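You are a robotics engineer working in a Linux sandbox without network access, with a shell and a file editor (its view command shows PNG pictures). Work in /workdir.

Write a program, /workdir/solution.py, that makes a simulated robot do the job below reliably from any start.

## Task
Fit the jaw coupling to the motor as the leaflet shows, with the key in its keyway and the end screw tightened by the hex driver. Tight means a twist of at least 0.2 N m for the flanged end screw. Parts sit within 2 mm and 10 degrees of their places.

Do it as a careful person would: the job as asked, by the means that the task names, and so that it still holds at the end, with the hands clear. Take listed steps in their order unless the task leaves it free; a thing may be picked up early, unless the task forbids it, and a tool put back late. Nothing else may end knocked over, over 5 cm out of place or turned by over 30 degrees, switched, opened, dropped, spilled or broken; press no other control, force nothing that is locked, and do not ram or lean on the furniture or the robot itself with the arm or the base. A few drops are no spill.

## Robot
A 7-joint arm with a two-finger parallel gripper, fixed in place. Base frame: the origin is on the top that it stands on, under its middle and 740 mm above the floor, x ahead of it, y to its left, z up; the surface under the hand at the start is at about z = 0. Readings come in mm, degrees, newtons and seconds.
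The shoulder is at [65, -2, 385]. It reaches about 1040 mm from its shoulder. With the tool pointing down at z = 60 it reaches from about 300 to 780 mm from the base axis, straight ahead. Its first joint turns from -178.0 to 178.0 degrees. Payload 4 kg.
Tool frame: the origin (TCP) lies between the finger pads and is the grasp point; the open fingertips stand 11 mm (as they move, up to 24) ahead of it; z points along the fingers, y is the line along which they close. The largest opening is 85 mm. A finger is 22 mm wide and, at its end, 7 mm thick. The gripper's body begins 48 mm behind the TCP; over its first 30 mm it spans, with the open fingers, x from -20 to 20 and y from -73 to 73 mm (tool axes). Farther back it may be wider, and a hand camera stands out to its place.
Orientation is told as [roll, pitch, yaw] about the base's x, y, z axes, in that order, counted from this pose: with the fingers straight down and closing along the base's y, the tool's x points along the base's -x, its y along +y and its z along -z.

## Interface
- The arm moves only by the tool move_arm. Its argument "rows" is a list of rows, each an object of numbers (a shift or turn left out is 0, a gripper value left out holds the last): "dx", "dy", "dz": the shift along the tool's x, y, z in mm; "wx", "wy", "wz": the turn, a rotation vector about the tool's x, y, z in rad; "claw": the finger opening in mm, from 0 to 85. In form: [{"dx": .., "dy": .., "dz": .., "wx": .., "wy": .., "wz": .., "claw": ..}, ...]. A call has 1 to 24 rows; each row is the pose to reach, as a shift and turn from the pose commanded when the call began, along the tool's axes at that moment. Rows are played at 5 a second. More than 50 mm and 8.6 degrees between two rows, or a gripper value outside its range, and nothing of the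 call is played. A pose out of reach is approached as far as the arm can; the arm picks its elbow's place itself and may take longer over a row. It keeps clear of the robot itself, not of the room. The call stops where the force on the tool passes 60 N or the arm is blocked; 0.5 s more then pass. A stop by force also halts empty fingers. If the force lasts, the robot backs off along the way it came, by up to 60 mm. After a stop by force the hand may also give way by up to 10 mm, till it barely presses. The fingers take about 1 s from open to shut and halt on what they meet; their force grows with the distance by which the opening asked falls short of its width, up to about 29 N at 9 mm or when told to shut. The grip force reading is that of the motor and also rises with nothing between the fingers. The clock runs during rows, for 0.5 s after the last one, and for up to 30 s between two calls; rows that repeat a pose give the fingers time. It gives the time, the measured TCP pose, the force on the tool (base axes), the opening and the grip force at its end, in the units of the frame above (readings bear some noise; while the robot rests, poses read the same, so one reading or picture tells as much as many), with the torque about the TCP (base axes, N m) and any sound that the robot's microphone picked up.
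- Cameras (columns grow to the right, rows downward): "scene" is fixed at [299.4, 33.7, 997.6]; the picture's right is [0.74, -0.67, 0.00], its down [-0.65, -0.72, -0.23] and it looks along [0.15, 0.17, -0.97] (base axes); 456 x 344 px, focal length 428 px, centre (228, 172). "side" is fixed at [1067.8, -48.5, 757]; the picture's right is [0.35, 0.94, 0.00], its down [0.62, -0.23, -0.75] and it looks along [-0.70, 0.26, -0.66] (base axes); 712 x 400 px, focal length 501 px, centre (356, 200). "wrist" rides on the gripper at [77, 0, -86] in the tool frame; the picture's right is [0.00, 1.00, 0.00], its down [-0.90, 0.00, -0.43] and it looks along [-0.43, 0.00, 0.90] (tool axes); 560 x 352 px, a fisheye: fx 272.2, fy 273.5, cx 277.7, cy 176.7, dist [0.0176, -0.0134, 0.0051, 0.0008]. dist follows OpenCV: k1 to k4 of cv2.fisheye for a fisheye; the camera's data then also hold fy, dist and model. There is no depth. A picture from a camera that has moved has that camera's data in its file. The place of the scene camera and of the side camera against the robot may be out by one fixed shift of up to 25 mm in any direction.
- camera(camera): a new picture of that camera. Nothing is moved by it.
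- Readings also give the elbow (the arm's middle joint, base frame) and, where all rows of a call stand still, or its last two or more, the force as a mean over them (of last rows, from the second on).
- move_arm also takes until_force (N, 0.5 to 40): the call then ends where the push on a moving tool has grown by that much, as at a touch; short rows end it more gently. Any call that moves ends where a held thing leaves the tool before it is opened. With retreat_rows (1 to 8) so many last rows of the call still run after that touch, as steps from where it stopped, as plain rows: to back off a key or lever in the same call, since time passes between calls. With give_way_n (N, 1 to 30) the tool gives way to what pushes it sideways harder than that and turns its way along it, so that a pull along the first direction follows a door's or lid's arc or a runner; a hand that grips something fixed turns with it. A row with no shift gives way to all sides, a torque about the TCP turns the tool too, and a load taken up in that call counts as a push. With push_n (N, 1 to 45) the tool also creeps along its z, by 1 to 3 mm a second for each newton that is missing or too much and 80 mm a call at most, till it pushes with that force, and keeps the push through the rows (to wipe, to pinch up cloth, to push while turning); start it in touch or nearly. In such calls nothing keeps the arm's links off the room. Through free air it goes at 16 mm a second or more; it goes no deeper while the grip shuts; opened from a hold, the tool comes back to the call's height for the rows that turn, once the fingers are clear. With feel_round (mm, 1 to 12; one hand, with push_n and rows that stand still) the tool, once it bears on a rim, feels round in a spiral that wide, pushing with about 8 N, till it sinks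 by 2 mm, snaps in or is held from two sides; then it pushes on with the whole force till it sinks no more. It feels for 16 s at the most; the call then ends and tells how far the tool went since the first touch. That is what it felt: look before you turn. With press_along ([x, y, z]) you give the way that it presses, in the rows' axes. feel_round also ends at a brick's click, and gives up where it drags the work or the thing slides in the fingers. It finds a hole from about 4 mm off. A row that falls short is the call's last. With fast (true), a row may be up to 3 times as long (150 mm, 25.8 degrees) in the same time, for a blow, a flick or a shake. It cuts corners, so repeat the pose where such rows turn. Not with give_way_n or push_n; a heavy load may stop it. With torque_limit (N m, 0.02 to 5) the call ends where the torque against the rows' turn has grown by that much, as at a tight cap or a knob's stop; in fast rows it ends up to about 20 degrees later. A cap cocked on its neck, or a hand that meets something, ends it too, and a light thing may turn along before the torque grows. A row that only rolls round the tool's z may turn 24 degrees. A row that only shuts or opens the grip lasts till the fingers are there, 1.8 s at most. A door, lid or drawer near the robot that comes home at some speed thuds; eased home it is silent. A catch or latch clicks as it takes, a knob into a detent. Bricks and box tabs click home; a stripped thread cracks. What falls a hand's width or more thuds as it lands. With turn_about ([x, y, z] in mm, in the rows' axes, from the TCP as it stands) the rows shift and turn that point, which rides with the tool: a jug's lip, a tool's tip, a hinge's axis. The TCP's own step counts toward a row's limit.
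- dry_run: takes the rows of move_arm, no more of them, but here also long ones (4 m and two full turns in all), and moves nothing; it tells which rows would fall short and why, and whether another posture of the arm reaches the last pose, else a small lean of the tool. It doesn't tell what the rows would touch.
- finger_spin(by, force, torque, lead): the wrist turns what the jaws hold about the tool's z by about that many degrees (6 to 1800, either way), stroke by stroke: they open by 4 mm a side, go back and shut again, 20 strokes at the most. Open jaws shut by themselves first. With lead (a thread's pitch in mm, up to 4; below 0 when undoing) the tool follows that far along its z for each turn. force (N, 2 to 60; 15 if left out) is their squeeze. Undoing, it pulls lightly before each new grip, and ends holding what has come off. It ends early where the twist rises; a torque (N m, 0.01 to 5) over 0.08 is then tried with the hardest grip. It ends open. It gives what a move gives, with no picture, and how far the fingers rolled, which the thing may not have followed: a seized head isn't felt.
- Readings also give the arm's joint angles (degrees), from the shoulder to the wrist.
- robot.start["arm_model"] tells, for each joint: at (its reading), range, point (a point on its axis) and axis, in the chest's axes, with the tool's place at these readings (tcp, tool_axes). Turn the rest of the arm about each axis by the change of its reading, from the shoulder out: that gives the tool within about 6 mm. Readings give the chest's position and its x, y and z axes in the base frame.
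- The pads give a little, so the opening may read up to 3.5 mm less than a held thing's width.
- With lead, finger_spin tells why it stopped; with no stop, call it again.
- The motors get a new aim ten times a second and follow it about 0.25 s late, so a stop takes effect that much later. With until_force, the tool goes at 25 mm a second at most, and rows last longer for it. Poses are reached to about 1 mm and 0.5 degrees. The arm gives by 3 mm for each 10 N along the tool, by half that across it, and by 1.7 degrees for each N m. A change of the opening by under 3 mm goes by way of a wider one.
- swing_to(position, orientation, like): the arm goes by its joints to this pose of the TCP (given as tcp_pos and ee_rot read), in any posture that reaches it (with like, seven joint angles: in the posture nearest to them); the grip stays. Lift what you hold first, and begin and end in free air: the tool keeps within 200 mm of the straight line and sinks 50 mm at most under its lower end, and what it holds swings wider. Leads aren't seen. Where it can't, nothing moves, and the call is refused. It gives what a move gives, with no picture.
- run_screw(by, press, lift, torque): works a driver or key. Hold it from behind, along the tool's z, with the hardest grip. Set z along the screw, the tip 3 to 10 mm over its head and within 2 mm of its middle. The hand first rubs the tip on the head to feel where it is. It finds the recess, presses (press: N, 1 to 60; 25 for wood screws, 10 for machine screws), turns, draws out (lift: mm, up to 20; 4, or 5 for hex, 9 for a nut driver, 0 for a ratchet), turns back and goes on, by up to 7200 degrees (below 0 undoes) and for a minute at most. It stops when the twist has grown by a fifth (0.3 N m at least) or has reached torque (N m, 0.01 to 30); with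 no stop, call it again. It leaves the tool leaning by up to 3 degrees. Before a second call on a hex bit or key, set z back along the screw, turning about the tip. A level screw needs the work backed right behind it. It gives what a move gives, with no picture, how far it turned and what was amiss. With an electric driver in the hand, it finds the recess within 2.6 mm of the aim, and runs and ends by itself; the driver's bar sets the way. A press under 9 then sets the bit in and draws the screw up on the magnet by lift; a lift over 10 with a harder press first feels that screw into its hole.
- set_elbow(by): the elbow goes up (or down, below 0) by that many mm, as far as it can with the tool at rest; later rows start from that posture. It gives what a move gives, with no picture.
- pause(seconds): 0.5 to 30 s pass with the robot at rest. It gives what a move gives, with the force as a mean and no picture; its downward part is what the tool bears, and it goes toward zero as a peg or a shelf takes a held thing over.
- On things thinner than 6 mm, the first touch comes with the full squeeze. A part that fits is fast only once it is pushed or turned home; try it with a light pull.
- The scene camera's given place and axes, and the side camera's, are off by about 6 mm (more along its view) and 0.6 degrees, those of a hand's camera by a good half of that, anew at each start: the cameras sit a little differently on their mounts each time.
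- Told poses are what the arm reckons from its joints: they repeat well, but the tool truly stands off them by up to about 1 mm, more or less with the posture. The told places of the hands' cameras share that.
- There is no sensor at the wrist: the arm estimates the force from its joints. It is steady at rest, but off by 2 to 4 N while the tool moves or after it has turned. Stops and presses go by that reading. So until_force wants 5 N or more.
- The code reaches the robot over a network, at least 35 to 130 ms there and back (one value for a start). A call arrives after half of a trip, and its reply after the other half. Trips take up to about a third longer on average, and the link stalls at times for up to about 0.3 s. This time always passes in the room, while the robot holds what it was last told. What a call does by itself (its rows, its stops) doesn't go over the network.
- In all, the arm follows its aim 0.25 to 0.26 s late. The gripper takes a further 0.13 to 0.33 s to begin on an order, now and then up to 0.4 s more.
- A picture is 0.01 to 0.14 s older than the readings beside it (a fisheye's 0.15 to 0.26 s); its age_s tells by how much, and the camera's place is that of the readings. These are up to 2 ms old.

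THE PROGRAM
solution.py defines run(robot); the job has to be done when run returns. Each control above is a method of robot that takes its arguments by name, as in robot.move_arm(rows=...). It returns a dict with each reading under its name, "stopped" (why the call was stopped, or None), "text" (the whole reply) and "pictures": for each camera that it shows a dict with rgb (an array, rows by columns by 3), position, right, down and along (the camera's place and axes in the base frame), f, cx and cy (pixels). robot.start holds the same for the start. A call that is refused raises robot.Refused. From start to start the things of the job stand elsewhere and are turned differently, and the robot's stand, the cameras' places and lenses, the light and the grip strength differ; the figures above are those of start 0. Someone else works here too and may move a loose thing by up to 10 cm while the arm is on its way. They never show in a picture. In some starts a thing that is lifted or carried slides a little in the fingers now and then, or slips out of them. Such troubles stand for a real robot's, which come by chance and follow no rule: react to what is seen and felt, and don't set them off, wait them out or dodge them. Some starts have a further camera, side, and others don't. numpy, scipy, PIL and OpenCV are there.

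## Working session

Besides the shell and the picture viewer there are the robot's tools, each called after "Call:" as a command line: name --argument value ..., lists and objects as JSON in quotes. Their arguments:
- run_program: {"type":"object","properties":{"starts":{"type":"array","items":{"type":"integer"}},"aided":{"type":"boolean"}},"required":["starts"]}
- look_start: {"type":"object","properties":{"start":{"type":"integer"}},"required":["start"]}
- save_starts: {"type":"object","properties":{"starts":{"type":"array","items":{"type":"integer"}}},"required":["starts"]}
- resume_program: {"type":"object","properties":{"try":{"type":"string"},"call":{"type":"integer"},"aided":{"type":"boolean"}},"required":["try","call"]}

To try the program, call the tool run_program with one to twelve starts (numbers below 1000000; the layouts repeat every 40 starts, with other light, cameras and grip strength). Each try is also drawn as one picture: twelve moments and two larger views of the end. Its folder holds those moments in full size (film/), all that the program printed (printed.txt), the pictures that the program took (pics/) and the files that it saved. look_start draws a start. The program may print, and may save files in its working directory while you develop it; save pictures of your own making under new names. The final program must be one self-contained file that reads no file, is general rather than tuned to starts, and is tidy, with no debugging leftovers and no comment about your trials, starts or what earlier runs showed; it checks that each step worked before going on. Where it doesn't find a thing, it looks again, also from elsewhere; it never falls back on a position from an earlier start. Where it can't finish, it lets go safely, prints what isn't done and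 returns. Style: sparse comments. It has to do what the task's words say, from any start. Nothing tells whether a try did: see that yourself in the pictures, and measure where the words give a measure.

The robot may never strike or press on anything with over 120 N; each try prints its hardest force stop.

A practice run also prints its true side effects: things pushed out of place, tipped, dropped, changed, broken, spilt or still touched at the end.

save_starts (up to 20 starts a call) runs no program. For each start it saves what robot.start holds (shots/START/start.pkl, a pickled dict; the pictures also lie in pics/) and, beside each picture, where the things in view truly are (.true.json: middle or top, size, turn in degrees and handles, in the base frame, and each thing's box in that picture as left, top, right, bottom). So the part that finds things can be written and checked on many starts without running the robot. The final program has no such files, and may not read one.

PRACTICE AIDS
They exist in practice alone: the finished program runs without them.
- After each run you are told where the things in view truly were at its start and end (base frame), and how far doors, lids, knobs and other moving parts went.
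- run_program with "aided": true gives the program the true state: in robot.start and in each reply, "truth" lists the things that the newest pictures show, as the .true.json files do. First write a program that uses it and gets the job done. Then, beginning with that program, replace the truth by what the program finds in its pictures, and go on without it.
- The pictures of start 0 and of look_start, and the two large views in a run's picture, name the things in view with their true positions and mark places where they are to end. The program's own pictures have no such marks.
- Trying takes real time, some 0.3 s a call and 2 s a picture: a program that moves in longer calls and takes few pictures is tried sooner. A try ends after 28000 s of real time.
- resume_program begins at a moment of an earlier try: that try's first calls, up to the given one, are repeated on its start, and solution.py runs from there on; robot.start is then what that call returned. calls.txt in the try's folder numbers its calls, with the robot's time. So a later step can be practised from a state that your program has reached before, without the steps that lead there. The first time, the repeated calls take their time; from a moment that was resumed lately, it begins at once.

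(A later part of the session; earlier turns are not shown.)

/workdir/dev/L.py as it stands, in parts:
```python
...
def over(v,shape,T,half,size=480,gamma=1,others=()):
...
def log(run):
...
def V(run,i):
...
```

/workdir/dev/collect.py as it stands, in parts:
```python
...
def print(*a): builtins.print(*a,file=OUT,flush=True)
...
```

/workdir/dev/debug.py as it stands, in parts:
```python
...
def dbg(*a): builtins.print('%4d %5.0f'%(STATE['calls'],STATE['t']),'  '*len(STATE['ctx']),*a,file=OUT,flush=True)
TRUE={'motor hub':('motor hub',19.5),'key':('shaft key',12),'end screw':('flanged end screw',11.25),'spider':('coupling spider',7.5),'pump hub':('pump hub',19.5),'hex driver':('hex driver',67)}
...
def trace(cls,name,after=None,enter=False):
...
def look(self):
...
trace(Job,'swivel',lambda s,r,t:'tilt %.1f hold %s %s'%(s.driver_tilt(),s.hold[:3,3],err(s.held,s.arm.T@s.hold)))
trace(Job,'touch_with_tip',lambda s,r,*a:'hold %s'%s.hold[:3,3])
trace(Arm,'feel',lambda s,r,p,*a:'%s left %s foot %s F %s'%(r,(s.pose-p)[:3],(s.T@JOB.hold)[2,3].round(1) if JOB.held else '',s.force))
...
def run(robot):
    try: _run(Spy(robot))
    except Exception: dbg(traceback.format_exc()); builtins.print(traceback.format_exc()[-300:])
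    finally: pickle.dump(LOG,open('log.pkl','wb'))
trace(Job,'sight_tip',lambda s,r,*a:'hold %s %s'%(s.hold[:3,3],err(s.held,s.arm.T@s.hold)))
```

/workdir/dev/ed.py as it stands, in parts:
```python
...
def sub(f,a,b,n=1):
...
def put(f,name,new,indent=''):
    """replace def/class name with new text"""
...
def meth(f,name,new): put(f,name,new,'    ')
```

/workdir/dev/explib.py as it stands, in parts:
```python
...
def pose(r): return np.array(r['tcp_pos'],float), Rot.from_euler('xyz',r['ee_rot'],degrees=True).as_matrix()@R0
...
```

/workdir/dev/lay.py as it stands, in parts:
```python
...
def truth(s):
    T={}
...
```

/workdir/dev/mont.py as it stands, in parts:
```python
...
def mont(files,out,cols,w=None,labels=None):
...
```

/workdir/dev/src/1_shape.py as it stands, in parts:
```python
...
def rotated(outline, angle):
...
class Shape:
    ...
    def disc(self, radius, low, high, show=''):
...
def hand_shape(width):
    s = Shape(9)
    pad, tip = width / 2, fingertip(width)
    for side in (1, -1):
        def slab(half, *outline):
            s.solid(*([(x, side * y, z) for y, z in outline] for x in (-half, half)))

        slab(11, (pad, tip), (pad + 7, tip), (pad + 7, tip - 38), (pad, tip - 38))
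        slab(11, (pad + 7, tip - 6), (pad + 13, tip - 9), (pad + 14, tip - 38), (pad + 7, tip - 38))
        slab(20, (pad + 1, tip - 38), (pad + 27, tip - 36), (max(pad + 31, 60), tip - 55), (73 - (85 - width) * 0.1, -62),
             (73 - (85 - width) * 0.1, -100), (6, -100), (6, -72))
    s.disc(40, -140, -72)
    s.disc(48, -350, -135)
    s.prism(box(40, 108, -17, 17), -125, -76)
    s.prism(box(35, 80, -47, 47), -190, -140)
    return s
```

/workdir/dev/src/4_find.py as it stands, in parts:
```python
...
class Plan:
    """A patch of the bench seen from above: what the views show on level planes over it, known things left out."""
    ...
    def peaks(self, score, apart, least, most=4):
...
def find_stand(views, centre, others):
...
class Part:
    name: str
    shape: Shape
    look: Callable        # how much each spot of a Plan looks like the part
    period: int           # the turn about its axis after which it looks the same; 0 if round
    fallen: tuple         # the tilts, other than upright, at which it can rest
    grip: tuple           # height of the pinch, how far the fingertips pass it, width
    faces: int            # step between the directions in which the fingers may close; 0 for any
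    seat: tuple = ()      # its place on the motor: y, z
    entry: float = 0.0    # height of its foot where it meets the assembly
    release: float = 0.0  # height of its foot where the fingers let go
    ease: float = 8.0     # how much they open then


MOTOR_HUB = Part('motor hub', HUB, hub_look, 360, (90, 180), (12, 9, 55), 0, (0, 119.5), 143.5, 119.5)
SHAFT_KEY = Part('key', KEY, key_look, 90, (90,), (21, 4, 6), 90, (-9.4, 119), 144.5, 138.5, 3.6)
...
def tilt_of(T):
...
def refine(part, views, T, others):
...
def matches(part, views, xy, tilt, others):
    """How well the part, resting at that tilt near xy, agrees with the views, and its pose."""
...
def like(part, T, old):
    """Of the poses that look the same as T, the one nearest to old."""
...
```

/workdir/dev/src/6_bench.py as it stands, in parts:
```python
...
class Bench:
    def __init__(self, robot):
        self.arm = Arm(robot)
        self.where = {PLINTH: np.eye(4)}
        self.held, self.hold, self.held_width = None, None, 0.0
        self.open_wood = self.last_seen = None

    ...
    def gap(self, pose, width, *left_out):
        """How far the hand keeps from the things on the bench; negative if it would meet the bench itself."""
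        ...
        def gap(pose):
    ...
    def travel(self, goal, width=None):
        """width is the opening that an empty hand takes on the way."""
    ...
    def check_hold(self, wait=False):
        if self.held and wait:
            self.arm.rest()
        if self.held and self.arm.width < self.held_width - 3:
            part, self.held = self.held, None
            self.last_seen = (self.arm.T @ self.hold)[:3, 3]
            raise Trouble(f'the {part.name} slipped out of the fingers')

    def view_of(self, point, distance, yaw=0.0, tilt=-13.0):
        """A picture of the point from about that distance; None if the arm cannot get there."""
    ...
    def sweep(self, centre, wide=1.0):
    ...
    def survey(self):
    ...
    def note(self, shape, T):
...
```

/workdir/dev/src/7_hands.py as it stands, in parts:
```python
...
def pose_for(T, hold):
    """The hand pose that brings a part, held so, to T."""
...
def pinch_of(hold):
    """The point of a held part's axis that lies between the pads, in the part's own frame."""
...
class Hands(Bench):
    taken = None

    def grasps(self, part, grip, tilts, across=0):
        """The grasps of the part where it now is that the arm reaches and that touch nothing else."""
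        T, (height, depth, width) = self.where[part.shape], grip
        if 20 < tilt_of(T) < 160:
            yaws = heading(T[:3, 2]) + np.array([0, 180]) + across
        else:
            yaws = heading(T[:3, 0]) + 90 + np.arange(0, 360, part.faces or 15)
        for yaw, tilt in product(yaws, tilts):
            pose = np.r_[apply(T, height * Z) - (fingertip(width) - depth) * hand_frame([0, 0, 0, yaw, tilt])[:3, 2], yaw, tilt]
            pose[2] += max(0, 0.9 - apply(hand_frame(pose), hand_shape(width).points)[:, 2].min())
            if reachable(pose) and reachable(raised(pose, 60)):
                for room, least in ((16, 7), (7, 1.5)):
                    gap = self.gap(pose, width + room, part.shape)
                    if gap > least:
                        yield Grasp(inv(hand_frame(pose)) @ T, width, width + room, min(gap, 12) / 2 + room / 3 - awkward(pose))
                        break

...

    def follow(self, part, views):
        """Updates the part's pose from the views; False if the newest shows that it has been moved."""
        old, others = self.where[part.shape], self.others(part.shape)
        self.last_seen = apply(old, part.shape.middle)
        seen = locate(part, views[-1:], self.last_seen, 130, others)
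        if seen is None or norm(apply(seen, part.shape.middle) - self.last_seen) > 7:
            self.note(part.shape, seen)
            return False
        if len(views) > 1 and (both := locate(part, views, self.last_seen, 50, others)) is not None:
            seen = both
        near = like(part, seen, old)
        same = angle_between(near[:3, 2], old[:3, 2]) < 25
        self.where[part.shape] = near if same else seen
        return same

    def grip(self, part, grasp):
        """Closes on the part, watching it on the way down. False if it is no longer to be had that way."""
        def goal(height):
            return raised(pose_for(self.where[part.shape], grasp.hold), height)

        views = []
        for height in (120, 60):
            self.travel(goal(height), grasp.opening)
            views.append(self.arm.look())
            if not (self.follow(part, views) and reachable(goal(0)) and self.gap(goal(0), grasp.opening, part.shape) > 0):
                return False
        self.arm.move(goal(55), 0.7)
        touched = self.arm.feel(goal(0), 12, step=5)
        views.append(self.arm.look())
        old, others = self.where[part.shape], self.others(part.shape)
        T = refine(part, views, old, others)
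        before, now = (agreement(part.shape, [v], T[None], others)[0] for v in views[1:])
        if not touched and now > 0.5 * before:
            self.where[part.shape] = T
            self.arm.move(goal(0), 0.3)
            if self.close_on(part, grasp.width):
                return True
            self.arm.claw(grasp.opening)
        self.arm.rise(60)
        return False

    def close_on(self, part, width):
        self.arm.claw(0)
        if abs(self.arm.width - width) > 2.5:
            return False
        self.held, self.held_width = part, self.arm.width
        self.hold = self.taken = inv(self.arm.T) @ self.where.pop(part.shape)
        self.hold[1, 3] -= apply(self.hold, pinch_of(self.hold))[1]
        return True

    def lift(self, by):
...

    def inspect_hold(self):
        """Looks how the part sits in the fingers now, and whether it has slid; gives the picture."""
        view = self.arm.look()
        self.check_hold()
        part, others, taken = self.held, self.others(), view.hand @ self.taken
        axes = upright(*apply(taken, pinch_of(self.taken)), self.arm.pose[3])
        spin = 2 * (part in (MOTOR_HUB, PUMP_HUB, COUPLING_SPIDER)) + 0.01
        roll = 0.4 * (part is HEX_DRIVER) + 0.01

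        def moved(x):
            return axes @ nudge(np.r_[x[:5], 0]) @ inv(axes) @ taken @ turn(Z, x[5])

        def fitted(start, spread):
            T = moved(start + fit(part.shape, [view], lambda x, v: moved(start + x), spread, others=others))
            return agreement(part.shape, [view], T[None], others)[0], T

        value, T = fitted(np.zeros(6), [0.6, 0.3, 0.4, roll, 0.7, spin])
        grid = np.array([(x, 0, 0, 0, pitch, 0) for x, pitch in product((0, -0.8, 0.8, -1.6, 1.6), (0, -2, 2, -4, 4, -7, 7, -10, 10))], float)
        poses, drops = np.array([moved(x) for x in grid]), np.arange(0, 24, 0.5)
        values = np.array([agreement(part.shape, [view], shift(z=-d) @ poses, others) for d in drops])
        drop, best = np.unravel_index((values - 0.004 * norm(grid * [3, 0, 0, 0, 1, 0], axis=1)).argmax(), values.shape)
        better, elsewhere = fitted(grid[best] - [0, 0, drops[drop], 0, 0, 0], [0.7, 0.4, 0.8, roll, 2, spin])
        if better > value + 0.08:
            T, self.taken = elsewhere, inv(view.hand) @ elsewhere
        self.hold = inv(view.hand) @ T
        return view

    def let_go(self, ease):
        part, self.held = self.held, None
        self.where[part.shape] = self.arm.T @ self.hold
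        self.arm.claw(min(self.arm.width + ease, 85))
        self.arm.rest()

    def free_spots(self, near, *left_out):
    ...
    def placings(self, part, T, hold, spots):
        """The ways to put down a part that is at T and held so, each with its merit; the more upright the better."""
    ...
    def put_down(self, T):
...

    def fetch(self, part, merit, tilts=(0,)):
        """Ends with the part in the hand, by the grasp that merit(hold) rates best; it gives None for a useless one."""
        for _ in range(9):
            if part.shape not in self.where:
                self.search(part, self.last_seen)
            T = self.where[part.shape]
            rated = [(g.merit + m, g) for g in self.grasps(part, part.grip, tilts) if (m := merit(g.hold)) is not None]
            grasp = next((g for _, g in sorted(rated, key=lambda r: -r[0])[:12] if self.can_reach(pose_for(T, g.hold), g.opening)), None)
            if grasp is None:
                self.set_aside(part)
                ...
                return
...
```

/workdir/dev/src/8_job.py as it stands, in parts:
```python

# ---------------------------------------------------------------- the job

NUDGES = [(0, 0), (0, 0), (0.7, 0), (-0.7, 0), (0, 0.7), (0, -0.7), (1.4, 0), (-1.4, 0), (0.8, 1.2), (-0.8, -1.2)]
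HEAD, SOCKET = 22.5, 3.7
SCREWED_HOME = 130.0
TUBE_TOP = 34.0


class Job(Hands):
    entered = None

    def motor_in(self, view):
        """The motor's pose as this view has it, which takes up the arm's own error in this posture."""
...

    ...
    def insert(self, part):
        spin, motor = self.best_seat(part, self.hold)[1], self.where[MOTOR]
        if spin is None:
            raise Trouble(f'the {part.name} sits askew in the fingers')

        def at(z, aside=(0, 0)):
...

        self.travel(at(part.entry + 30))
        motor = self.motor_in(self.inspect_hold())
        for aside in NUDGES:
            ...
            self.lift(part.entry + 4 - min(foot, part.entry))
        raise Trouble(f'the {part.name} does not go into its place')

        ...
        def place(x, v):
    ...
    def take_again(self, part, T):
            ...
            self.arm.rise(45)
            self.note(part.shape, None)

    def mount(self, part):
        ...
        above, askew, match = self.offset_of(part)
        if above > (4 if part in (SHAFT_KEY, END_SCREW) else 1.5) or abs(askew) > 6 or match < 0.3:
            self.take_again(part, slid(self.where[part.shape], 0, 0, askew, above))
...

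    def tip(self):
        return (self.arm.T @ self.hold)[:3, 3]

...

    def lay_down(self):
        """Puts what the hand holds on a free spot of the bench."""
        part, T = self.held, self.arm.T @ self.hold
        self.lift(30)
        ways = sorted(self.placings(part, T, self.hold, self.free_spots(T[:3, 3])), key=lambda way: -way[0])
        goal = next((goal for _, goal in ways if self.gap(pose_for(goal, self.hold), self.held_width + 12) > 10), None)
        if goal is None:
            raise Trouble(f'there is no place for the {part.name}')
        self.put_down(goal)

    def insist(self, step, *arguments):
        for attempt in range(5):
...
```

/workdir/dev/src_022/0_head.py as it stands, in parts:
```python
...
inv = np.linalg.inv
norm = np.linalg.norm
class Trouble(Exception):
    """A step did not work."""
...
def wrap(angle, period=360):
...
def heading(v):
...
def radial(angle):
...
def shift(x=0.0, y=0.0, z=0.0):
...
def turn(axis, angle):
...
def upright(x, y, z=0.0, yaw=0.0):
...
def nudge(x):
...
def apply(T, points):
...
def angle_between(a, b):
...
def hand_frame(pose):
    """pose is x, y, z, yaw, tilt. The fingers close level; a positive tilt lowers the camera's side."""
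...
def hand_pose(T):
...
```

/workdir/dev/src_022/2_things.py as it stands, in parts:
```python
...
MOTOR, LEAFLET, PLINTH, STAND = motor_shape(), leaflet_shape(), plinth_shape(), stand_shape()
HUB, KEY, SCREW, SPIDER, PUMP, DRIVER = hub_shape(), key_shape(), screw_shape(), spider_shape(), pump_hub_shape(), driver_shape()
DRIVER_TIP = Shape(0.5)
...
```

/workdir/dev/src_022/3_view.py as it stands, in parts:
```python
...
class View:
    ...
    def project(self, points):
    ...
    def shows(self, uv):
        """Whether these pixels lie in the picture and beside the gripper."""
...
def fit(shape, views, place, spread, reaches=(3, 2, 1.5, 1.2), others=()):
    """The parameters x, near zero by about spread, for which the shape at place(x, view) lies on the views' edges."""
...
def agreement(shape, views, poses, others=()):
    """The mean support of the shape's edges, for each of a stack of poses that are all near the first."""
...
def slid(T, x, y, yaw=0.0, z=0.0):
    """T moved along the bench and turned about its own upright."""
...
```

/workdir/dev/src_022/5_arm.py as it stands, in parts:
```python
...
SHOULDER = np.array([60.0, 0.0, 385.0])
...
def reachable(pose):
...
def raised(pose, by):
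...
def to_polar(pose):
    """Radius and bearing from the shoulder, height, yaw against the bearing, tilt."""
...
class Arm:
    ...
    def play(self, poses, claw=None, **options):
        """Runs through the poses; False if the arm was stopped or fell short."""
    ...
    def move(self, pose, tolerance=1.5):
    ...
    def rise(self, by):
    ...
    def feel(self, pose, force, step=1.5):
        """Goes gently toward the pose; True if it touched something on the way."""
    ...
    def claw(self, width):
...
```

```bash
cd /workdir/dev; cat > a.py <<'E'
from ed import *
sub('1_shape.py',"    s.disc(40, -140, -72)\n    s.disc(48, -350, -135)","    s.disc(45, -140, -75)\n    s.disc(48, -350, -135)")
# parts
sub('4_find.py',"    faces: int            # step between the directions in which the fingers may close; 0 for any","    faces: range          # the directions in which the fingers may close on it")
p='/workdir/dev/src/4_find.py'; s=open(p).read()
a=s.index("MOTOR_HUB = Part("); b=s.index("PARTS = ")
s=s[:a]+'''MOTOR_HUB = Part('motor hub', HUB, hub_look, 360, (90, 180), (12, 9, 54), range(15, 360, 30), (0, 119.5), 143.5, 119.5)
SHAFT_KEY = Part('key', KEY, key_look, 90, (90,), (21, 4, 6), range(0, 360, 90), (-9.4, 119), 144.5, 138.5, 3.6)
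END_SCREW = Part('end screw', SCREW, screw_look, 0, (57, 141, 180), (20, 3, 9), range(0, 360, 15), (0, 135.7), 143.5, 137, 5)
COUPLING_SPIDER = Part('spider', SPIDER, spider_look, 60, (90,), (11.5, 4, 53), range(0, 360, 60), (0, 144.5), 158.5, 151.5)
PUMP_HUB = Part('pump hub', PUMP, pump_look, 120, (90, 180), (25, 9, 54), range(15, 360, 30), (0, 145), 159.5, 145)
HEX_DRIVER = Part('hex driver', DRIVER, driver_look, 0, (90,), (106, 15, 23), range(0, 360, 15))
'''+s[b:]
open(p,'w').write(s)
put('4_find.py','locate','''
def locate(part, views, centre, half, others, known=None):
    """The part's pose within that distance of the centre, or None. known is its tilt, if that is not in question."""
    rests = list(zip((0, *part.fallen), (1, 0.95, 0.85, 0.8)))
    if known is not None:
        rests = [(min((0, *part.fallen), key=lambda tilt: abs(tilt - known)), 1)]
    plan, best = Plan(views, centre, half, 2.5, others), (0.17, None)
    for likeness, xy in plan.peaks(part.look(plan), 20, 0.3, 3):
        near = sorted(views, key=lambda v: norm(v.eye[:2] - xy) - 1000 * v.shows(v.project([[*xy, 10]]))[0])[:5]
        for tilt, odds in rests:
            if likeness * odds > best[0]:
                value, T = matches(part, near, xy, tilt, others)
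                best = max(best, (likeness * odds * value, T), key=lambda r: r[0])
    return best[1]
''')
meth('6_bench.py','search','''
    def examine(self, part, spot, half):
        """Looks for the part round that spot from three sides, which also tells how it rests."""
        views = [v for yaw in (-80, 0, 80) if (v := self.view_of(spot * [1, 1, 0], 250, yaw, 12))]
        if views and part is HEX_DRIVER and (stand := find_stand(views, spot, self.others(STAND))) is not None:
            self.where[STAND] = stand
        self.note(part.shape, locate(part, views, spot, half, self.others()) if views else None)
        return part.shape in self.where

    def search(self, part):
        """Looks round where the part last was, then over the whole bench."""
        if part in self.last_seen and self.examine(part, self.last_seen[part], 160):
            return
        centre = self.where[MOTOR][:3, 3]
        for wide, half in ((1.0, 440), (1.7, 620)):
            T = locate(part, self.sweep(centre, wide), centre, half, self.others())
            if T is not None and self.examine(part, apply(T, part.shape.middle), 70):
                return
        raise Trouble(f'the {part.name} is not to be seen')

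    def lose(self, part, T):
        """Forgets the part's pose, but not that it was last at T."""
        self.last_seen[part] = apply(T, part.shape.middle)
        self.note(part.shape, None)
''')
sub('6_bench.py',"self.open_wood = self.last_seen = None","self.open_wood, self.last_seen = None, {}")
sub('6_bench.py',"            self.last_seen = (self.arm.T @ self.hold)[:3, 3]\n","            self.lose(part, self.arm.T @ self.hold)\n")
sub('7_hands.py',"self.search(part, self.last_seen)","self.search(part)")
sub('7_hands.py',"np.arange(0, 360, part.faces or 15)","np.array(part.faces)")
sub('7_hands.py',"if gap > least:","if gap > least + self.caution:")
sub('7_hands.py',"    taken = None\n","    taken = None   # the hold as last known for sure\n    caution = 0.0  # more room for the hand after it has met something\n")
meth('7_hands.py','follow','''
    def follow(self, part, views):
        """Corrects the part's pose from the views; False if the newest shows that it has been moved."""
        old, others = self.where[part.shape], self.others(part.shape)
        spot = apply(old, part.shape.middle)
        for some, half in ((views[-1:], 130), (views, 50))[:len(views)]:
            seen = locate(part, some, spot, half, others, tilt_of(old))
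            if seen is None or norm(apply(seen, part.shape.middle) - spot) > 8:
                return False
        self.where[part.shape] = like(part, seen, old)
        return angle_between(self.where[part.shape][:3, 2], old[:3, 2]) < 25
''')
meth('7_hands.py','grip','''
    def grip(self, part, grasp):
        """Closes on the part, watching it on the way down. False if it is no longer to be had that way."""
        def goal(height):
            return raised(pose_for(self.where[part.shape], grasp.hold), height)

        views, others = [], self.others(part.shape)
        for height in (120, 60):
            self.travel(goal(height), grasp.opening)
            views.append(self.arm.look())
            if not self.follow(part, views):
                self.lose(part, self.where[part.shape])
                return False
            if not reachable(goal(0)) or self.gap(goal(0), grasp.opening, part.shape) < 0:
                return False
        self.arm.move(goal(55), 0.7)
        touched = self.arm.feel(goal(0), 12, step=5)
        views.append(self.arm.look())
        T = self.where[part.shape] = refine(part, views, self.where[part.shape], others)
        before, now = (agreement(part.shape, [v], T[None], others)[0] for v in views[1:])
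        if not touched and now > 0.5 * before:
            self.arm.move(goal(0), 0.3)
            if self.close_on(part, grasp.width):
                return True
            self.arm.claw(grasp.opening)
        self.caution += 3 * touched
        self.lose(part, T)
        self.arm.rise(60)
        return False
''')
sub('7_hands.py',"self.held, self.held_width = part, self.arm.width","self.held, self.held_width, self.caution = part, self.arm.width, 0.0")
meth('7_hands.py','inspect_hold','''
    def inspect_hold(self):
        """Looks how the part sits in the fingers now, and whether it has slid or turned; gives the picture."""
        view = self.arm.look()
        self.check_hold()
        part, others, taken = self.held, self.others(), view.hand @ self.taken
        large = part in (MOTOR_HUB, PUMP_HUB, COUPLING_SPIDER)
        axes = upright(*apply(taken, pinch_of(self.taken)), self.arm.pose[3])

        def moved(x):
            return axes @ nudge(np.r_[x[:5], 0]) @ inv(axes) @ taken @ turn(Z, x[5])

        def value(x):
            return agreement(part.shape, [view], moved(x)[None], others)[0]

        def fitted(start, spread):
            return start + fit(part.shape, [view], lambda x, v: moved(start + x), spread, others=others)

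        x = fitted(np.zeros(6), [0.6, 0.3, 0.4, 0.01, 0.7, 2 if large else 0.01])
        if large:
            grid = np.array([(a, 0, 0, 0, b, 0) for a, b in product((0, -0.8, 0.8, -1.6, 1.6), (0, -2, 2, -4, 4, -7, 7, -10, 10))], float)
            poses, drops = np.array([moved(g) for g in grid]), np.arange(0, 24, 0.5)
            values = np.array([agreement(part.shape, [view], shift(z=-d) @ poses, others) for d in drops])
            drop, best = np.unravel_index((values - 0.004 * norm(grid * [3, 0, 0, 0, 1, 0], axis=1)).argmax(), values.shape)
            spins = np.arange(-60, 60, 2) if part is PUMP_HUB else np.arange(-20, 21, 2)
            for start in (x, grid[best] - [0, 0, drops[drop], 0, 0, 0]):
                other = fitted(max((np.r_[start[:5], spin] for spin in spins), key=value), [0.7, 0.4, 0.8, 0.01, 1.5, 2])
                if value(other) > value(x) + 0.06:
                    x, self.taken = other, inv(view.hand) @ moved(other)
        self.hold = inv(view.hand) @ moved(x)
        return view
''')
sub('7_hands.py',"    def fetch(self, part","""    def lay_down(self):
        \"\"\"Puts what the hand holds on a free spot of the bench.\"\"\"
        self.lift(30)
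        part, T = self.held, self.arm.T @ self.hold
        ways = sorted(self.placings(part, T, self.hold, self.free_spots(T[:3, 3])), key=lambda way: -way[0])
        goal = next((goal for _, goal in ways if self.gap(pose_for(goal, self.hold), self.held_width + 12) > 10), None)
        if goal is None:
            raise Trouble(f'there is no place to put the {part.name} down')
        self.put_down(goal)

    def fetch(self, part""")
p='/workdir/dev/src/8_job.py'; s=open(p).read()
s=s[:s.index("    def tip(self):")]
s=s.replace('''class Job(Hands):
    entered = None

''','''class Fitter(Hands):
''').replace('''HEAD, SOCKET = 22.5, 3.7
SCREWED_HOME = 130.0
TUBE_TOP = 34.0
''','').replace("-- the job","-- fitting the parts")
s=s.replace("""        if spin is None:
            raise Trouble""","""        if spin is None:
            self.lay_down()
            raise Trouble""").replace("""        raise Trouble(f'the {part.name} does not go""","""        self.lay_down()
        raise Trouble(f'the {part.name} does not go""").replace("            self.note(part.shape, None)\n","            self.lose(part, T)\n")
s=s.replace("abs(askew) > 6 or","abs(askew) > (2.5 if part is MOTOR_HUB else 7) or")
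open(p,'w').write(s.rstrip('\n')+'\n')
E
python3 a.py; cat > src/9_screw.py <<'E'


# ---------------------------------------------------------------- the hex driver

HEAD, SOCKET, HEAD_HOME = 22.5, 3.7, 152.5
MOTOR_TOP, STAND_TOP, TUBE_TOP = 116.1, 12.0, 34.0


class Job(Fitter):
    entered = None  # where, and at which yaw, the tip last went into the socket
    tight = False

    def tip(self):
        return (self.arm.T @ self.hold)[:3, 3]

    def head(self):
        return apply(self.where[SCREW], HEAD * Z)

    def driver_at(self, tip, yaw, hold=None):
        """The hand pose at that yaw that holds the driver upright with its tip there."""
        hold = self.hold if hold is None else hold
        return pose_for(upright(*tip, yaw - hand_pose(inv(hold))[3]), hold)

    def driver_tilt(self, hold=None):
        return self.driver_at((0, 0, 0), 0, hold)[4]

    def twist(self, angle, push=6):
        tip, yaw = self.tip(), self.arm.pose[3]
        turns = np.linspace(0, angle, int(abs(angle) / 7) + 2)[1:]
        self.arm.play([self.driver_at(tip, yaw + a) for a in turns], push_n=push, press_along=(-self.arm.T[2, :3]).tolist())
        self.check_hold()

    def fit_lean(self, view, T):
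        """Sets the hold from the picture, for a driver whose tip is known to be where T has it."""
        lean = fit(DRIVER, [view], lambda x, v: T @ turn([*x, 0], 1), [0.7, 0.7], (8, 5, 3, 2, 1.5), self.others())
        self.hold = self.taken = inv(view.hand) @ T @ turn([*lean, 0], 1)

    def sight_tip(self):
        """Finds the end of the shank in a new picture, its height being known; gives the picture."""
        view = self.arm.look()
        self.check_hold()
        T = view.hand @ self.hold
        axes = upright(*apply(T, pinch_of(self.hold)), self.arm.pose[3])
        leans = np.array(sorted(product(np.arange(-1.5, 1.6, 0.25), np.arange(-10, 10.1, 0.25)), key=norm))
        poses = np.array([axes @ turn([*lean, 0], 1) @ inv(axes) @ T for lean in leans])
        ends = agreement(DRIVER_TIP, [view], poses) - agreement(DRIVER_TIP, [view], poses @ shift(z=-12))
        T = poses[(ends - 0.015 * norm(leans * [3, 1], axis=1)).argmax()]
        self.fit_lean(view, slid(T, *fit(DRIVER_TIP, [view], lambda x, v: slid(T, *x), [1, 1])))
        return view

    def touch(self, point, yaw, above):
        """Feels down from above the point; gives the height at which the tip meets something."""
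        self.arm.move(self.driver_at(point + above * Z, yaw), 0.5)
        heights = []
        for step in (2, 0.6, 0.6, 0.6):
            if not self.arm.feel(self.driver_at(point - 15 * Z, yaw), 6, step):
                raise Trouble('the tip of the driver finds nothing to touch')
            heights.append(self.tip()[2])
            self.lift(2.5)
            if len(heights) > 1 and abs(heights[-1] - heights[-2]) < 1:
                break
        return heights[-1]

    def gauge(self, point, yaw, clear):
        """Sets the tip down on a level spot of known height, then sights it that far above; gives the picture."""
        self.travel(self.driver_at(point + (clear + 25) * Z, yaw))
        self.sight_tip()
        self.hold = self.hold @ shift(z=point[2] - self.touch(point, yaw, 25))
        self.arm.move(self.driver_at(point + clear * Z, yaw))
        return self.sight_tip()

    def draw_out(self):
        """Lifts the tip out of the socket, easing it to and fro if it binds."""
        goal = self.tip()[2] + SOCKET + 5
        for angle in (7, -14, 14, -7, 0):
            bound = self.arm.feel(raised(self.arm.pose, goal - self.tip()[2]), 8, step=3)
            self.check_hold()
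            if self.tip()[2] > goal - 3:
                return
            if bound:
                self.twist(angle, 1)
        raise Trouble('the driver sticks in the socket')

    def enter(self, head, yaw):
        """Sets the tip down over the socket and turns till it drops in; False if it does not."""
        def inside():
            return self.tip()[2] < head[2] - SOCKET + 1.3

        self.arm.move(self.driver_at(head + 2.5 * Z, yaw), 0.25)
        self.arm.feel(self.driver_at(head - 6.5 * Z, yaw), 6, step=0.9)
        if not inside():
            any(self.twist(-22, 5) or inside() for _ in range(3))
            self.twist(10, 4)
        if inside():
            self.entered = (head + self.tip()) / 2, yaw
            return True
        self.draw_out()
        return False

    def engage(self, yaw):
        """Finds the tip and the socket anew, by sight and by touch, and sets the one into the other."""
        axis, side = self.where[MOTOR][:3, 3], radial(yaw + 90)
        head = self.motor_in(self.gauge(axis + 38 * side + MOTOR_TOP * Z, yaw, 52))[:3, 3]
        self.arm.move(self.driver_at(head + 168 * Z, yaw))
        head[2] = self.touch(np.r_[head[:2], self.head()[2]] + 3.7 * side, yaw, 7)
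        self.where[SCREW][2, 3] = head[2] - HEAD
        if not any(self.enter(head + np.r_[rotated(aside, yaw), 0], yaw) for aside in NUDGES[1:]):
            raise Trouble('the driver does not find the socket')

    def swivel(self, tilt):
        """Turns the hand about the lightly held handle, while the socket keeps the tip in place."""
        driver, start = self.arm.T @ self.hold, self.arm.pose
        pivot = pinch_of(self.hold) + 2 * Z
        in_hand, fixed = apply(self.hold, pivot), apply(driver, pivot)
        tilts = np.linspace(start[4], tilt, int(abs(tilt - start[4]) / 3) + 2)[1:]
        self.arm.claw(self.held_width - 4)
        self.arm.play([np.r_[fixed - apply(hand_frame([0, 0, 0, start[3], t]), in_hand), start[3], t] for t in tilts])
        self.arm.claw(0)
        self.fit_lean(self.arm.look(), driver)
        self.arm.move(self.driver_at(self.tip(), self.arm.pose[3]), 0.7)

    def good_yaw(self, tilt):
        """The yaw over the screw with the most room to turn either way, for a hand that leans by that much."""
        hold = inv(hand_frame([0, 0, 106, 0, tilt]) @ shift(z=-9))
        yaws = heading(self.head() - SHOULDER) + 180 + np.arange(-160, 161, 10)
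        poses = [self.driver_at(self.head(), yaw, hold) for yaw in yaws]
        ok = np.array([reachable(raised(p, -40)) and reachable(raised(p, 40)) and self.gap(p, 32) > 20 for p in poses])
        return yaws[(np.convolve(ok, np.hanning(17), 'same') * ok).argmax()] + 20

    def stroke(self):
        """Turns the screw as far as the wrist goes. True once it is so tight that the facets of the handle push the pads apart."""
        rises = 0
        while rises < 2 and to_polar(self.arm.pose)[3] > -105:
            width = self.arm.width
            self.twist(-10 if rises else -40)
            rises += self.arm.width > width + 0.25
        self.twist(14, 3)
        self.where[SCREW][2, 3] = self.tip()[2] + SOCKET - HEAD
        return rises == 2

    def turn_back(self):
        """Draws the driver out and sets it in again, a whole number of flats further back."""
        head = self.tip() + SOCKET * Z
        self.draw_out()
        start, back = self.arm.pose[3], 60 * ((148 - to_polar(self.arm.pose)[3]) // 60)
        if abs(wrap(start + back - self.entered[1])) < 70:
            head[:2] = self.entered[0][:2]
        self.arm.play([self.driver_at(head + 5 * Z, start + a) for a in np.linspace(0, back, int(back / 7.5) + 2)[1:]])
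        self.check_hold()
        if not self.enter(head, start + back):
            self.engage(start + back)

    def take_driver(self):
        if not self.held:
            self.fetch(HEX_DRIVER, lambda hold: 0.0 if -11 < self.driver_tilt(hold) < 46 else None, (0, -10, 10, 16, 22, 28, 34, 40, -46, -52))
            self.lift(50)

    def tighten(self):
        self.take_driver()
        self.engage(self.good_yaw(self.driver_tilt()))
        if abs(self.driver_tilt()) > 3:
            self.swivel(0)
        for _ in range(20):
            if self.stroke():
                self.draw_out()
                if self.head()[2] > HEAD_HOME + 1.5:
                    raise Trouble('the end screw stops short of its seat')
                return
            self.turn_back()
        raise Trouble('the end screw does not get tight')

    def yaw_at_stand(self, tilt):
        """The best yaw for setting the driver into its stand with a hand that leans by that much, or None."""
        pinch = apply(self.where[STAND], 110 * Z)
        poses = sorted((np.r_[apply(hand_frame([*pinch, yaw, tilt]), -9 * Z), yaw, tilt] for yaw in range(0, 360, 5)), key=awkward)
        return next((p[3] for p in poses if reachable(p) and reachable(raised(p, 50)) and self.gap(p, 40) > 10), None)

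    def put_back(self):
        self.take_driver()
        if self.yaw_at_stand(self.driver_tilt()) is None:
            tilts = [t for t in range(0, 45, 4) if all(self.yaw_at_stand(t + d) is not None for d in (-3, 3))]
            if not tilts:
                raise Trouble('the stand is out of reach')
            self.engage(self.good_yaw(tilts[0]))
            self.swivel(tilts[0])
            self.draw_out()
        yaw, stand = self.yaw_at_stand(self.driver_tilt()), self.where[STAND]
        if yaw is None:
            raise Trouble('the driver sits askew in the fingers')
        side = radial(yaw + 90) * (-1 if radial(yaw + 90) @ stand[:3, 0] > 0 else 1)
        view = self.gauge(stand[:3, 3] + 17 * side + STAND_TOP * Z, yaw, 30)
        others = self.others(STAND) + [(DRIVER, view.hand @ self.hold)]
        tube = apply(slid(stand, *fit(STAND, [view], lambda x, v: slid(stand, *x), [1.5, 1.5, 0.5], others=others)), TUBE_TOP * Z)
        for aside in NUDGES[1:]:
            point = tube + np.r_[rotated(1.3 * np.array(aside), yaw), 0]
            self.arm.move(self.driver_at(np.r_[point[:2], max(self.tip()[2], TUBE_TOP + 3)], yaw), 0.5)
            self.arm.move(self.driver_at(point + 3 * Z, yaw), 0.3)
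            for _ in range(3):
                self.arm.feel(self.driver_at(point - 33 * Z, yaw), 7, step=2)
                if not 9 < self.tip()[2] < TUBE_TOP - 4:
                    break
            self.check_hold()
            if self.tip()[2] < 9:
                self.let_go(12)
                self.arm.rise(65)
                return
            self.lift(TUBE_TOP + 5 - self.tip()[2])
        raise Trouble('the driver does not go back into its stand')

    def insist(self, step, *arguments):
        for attempt in range(5):
            try:
                return step(*arguments)
            except Trouble as trouble:
                if attempt == 4:
                    raise
                print(f'Trying again: {trouble}.')
                if not self.held:
                    self.arm.rise(45)


def run(robot):
    job = Job(robot)
    job.survey()
    for part in (MOTOR_HUB, SHAFT_KEY, END_SCREW):
        job.insist(job.mount, part)
    job.insist(job.tighten)
    job.insist(job.put_back)
    for part in (COUPLING_SPIDER, PUMP_HUB):
        job.insist(job.mount, part)
    job.arm.rise(80)
E
sed -i "/^    tight = False$/d" src/9_screw.py
cat > a.py <<'E'
from ed import *
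sub('/workdir/dev/debug.py',"trace(Job,'touch_with_tip',lambda s,r,*a:'hold %s'%s.hold[:3,3])","trace(Job,'touch',lambda s,r,p,*a:'%.1f for %.1f'%(r,p[2]))\ntrace(Job,'examine',lambda s,r,p,*a:'#%d %s %s'%(len(LOG)-1,r,err(p,s.where.get(p.shape))))")
sub('/workdir/dev/debug.py',"trace(Job,'sight_tip',lambda s,r,*a:'hold %s %s'%(s.hold[:3,3],err(s.held,s.arm.T@s.hold)))","trace(Job,'sight_tip',lambda s,r,*a:'#%d hold %s %s'%(len(LOG)-1,s.hold[:3,3],err(s.held,s.arm.T@s.hold)))")
sub('/workdir/dev/debug.py',"except Exception: dbg(traceback.format_exc()); builtins.print(traceback.format_exc()[-300:])","except Exception as e: dbg(traceback.format_exc()); builtins.print('ENDED',repr(e))")
E
python3 a.py; ./mk.sh
cat > a.py <<'E'
from L import *
import L as LL
class A: pass
def fake(v):
    j=Job.__new__(Job); j.where=dict(v.where); j.arm=A(); j.arm.look=lambda:v; j.arm.T=v.hand; j.arm.pose=hand_pose(v.hand); j.arm.width=v.width; j.held=v.held; j.held_width=v.width; j.hold=j.taken=v.hold.copy(); return j
def err(v,part,T):
    n,h=TRUE[part.name]; t=v.truth.get(n)
    if not t: return '-'
    d=turn(Z,-hand_pose(v.hand)[3])[:3,:3]@(apply(T,[0,0,h])-t['centre'])
    return '%s y%.0f t%.0f/%d'%(d.round(1),wrap(heading(T[:3,0])-t['yaw'],part.period) if part.period else 0,tilt_of(T),t['tilt'])
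E
cp a.py F.py; cat > a.py <<'E'
from F import *
ims=[]
for run,idx in (('025_start33',(29,30,34)),('025_start2',(83,87,88)),('021_start33',None),('022_start33',None)):
    if idx is None: idx=[i for i,e in enumerate(log(run)) if e['held']=='motor hub'][:3]
    for i in idx:
        v=V(run,i); j=fake(v); t0=time.time(); j.inspect_hold(); print(run,i,err(v,v.held,v.hand@v.hold),'->',err(v,v.held,v.hand@j.hold),'%.1fs'%(time.time()-t0))
for run,idx in (('025_start2',(64,65,66)),('025_start3',(87,88)),('025_start0',(47,))):
    for i in idx:
        v=V(run,i); j=fake(v); t0=time.time(); j.sight_tip(); print(run,i,err(v,v.held,v.hand@v.hold),'->',err(v,v.held,v.hand@j.hold),'%.1fs'%(time.time()-t0))
        ims.append(over(v,DRIVER_TIP,v.hand@j.hold,25,size=260))
mont(ims,'/tmp/m1.png',6)
E
python3 a.py
```

```text
1622 solution.py
025_start33 29 [1.  0.4 2.2] y4 t1/1 -> [0.7 0.4 1.5] y-0 t1/1 0.4s
025_start33 30 [0.9 0.1 1.6] y7 t0/0 -> [1.1 0.5 1.4] y0 t0/0 0.4s
025_start33 34 [-0.2  0.4  1.8] y4 t0/0 -> [0.3 0.6 1.4] y-0 t0/0 0.4s
025_start2 83 [ 1.3 -0.1 -1. ] y-50 t0/0 -> [ 1.6 -0.1 -0.9] y-50 t0/0 0.5s
025_start2 87 [-0.4 -0.7  0.1] y-0 t0/0 -> [ 0.1 -0.6  0.3] y-0 t0/0 0.5s
025_start2 88 [ 1.7 -0.2  0.4] y0 t0/0 -> [ 2.  -0.3  0.5] y0 t0/0 0.5s
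021_start33 15 [1.4 0.4 0.5] y-1 t0/0 -> [1.3 0.2 0.5] y-0 t0/0 0.4s
021_start33 16 [-0.2 -1.1 10.3] y1 t0/2 -> [ 0.7 -0.9  0.9] y-0 t2/2 0.4s
021_start33 17 [ 0.3 -0.2  9.4] y1 t1/2 -> [ 0.4 -0.1  1. ] y-0 t1/2 0.4s
022_start33 17 [ 0.7 -0.5  0.2] y-0 t0/1 -> [ 0.8 -0.4  0.3] y0 t0/1 0.4s
022_start33 18 [-0.3  0.4  3.1] y0 t0/1 -> [0.2 0.5 0.4] y0 t2/1 0.4s
022_start33 19 [0.1 0.2 0.8] y-0 t0/1 -> [0.  0.4 0.8] y-0 t0/1 0.4s
025_start2 64 [ 1.8 -0.5 -0.5] y0 t0/0 -> [ 3.3 -0.5 -0.5] y0 t1/0 0.1s
025_start2 65 [ 3.6 -0.9 -0.2] y0 t1/1 -> [ 2.1 -0.6 -0.1] y0 t3/1 0.1s
025_start2 66 [ 3.7 -0.3 -0.3] y0 t0/1 -> [ 1.7 -0.1 -0.2] y0 t2/1 0.1s
025_start3 87 [ 1.4  0.  -0.4] y0 t1/0 -> [ 2.1 -0.1 -0.4] y0 t1/0 0.1s
025_start3 88 [ 1.  -0.2  0. ] y0 t0/0 -> [ 0.   0.1 -0. ] y0 t2/0 0.1s
025_start0 47 [-0.5 -0.2  0.4] y0 t0/0 -> [-0.1  0.2  0.4] y0 t0/0 0.1s
```

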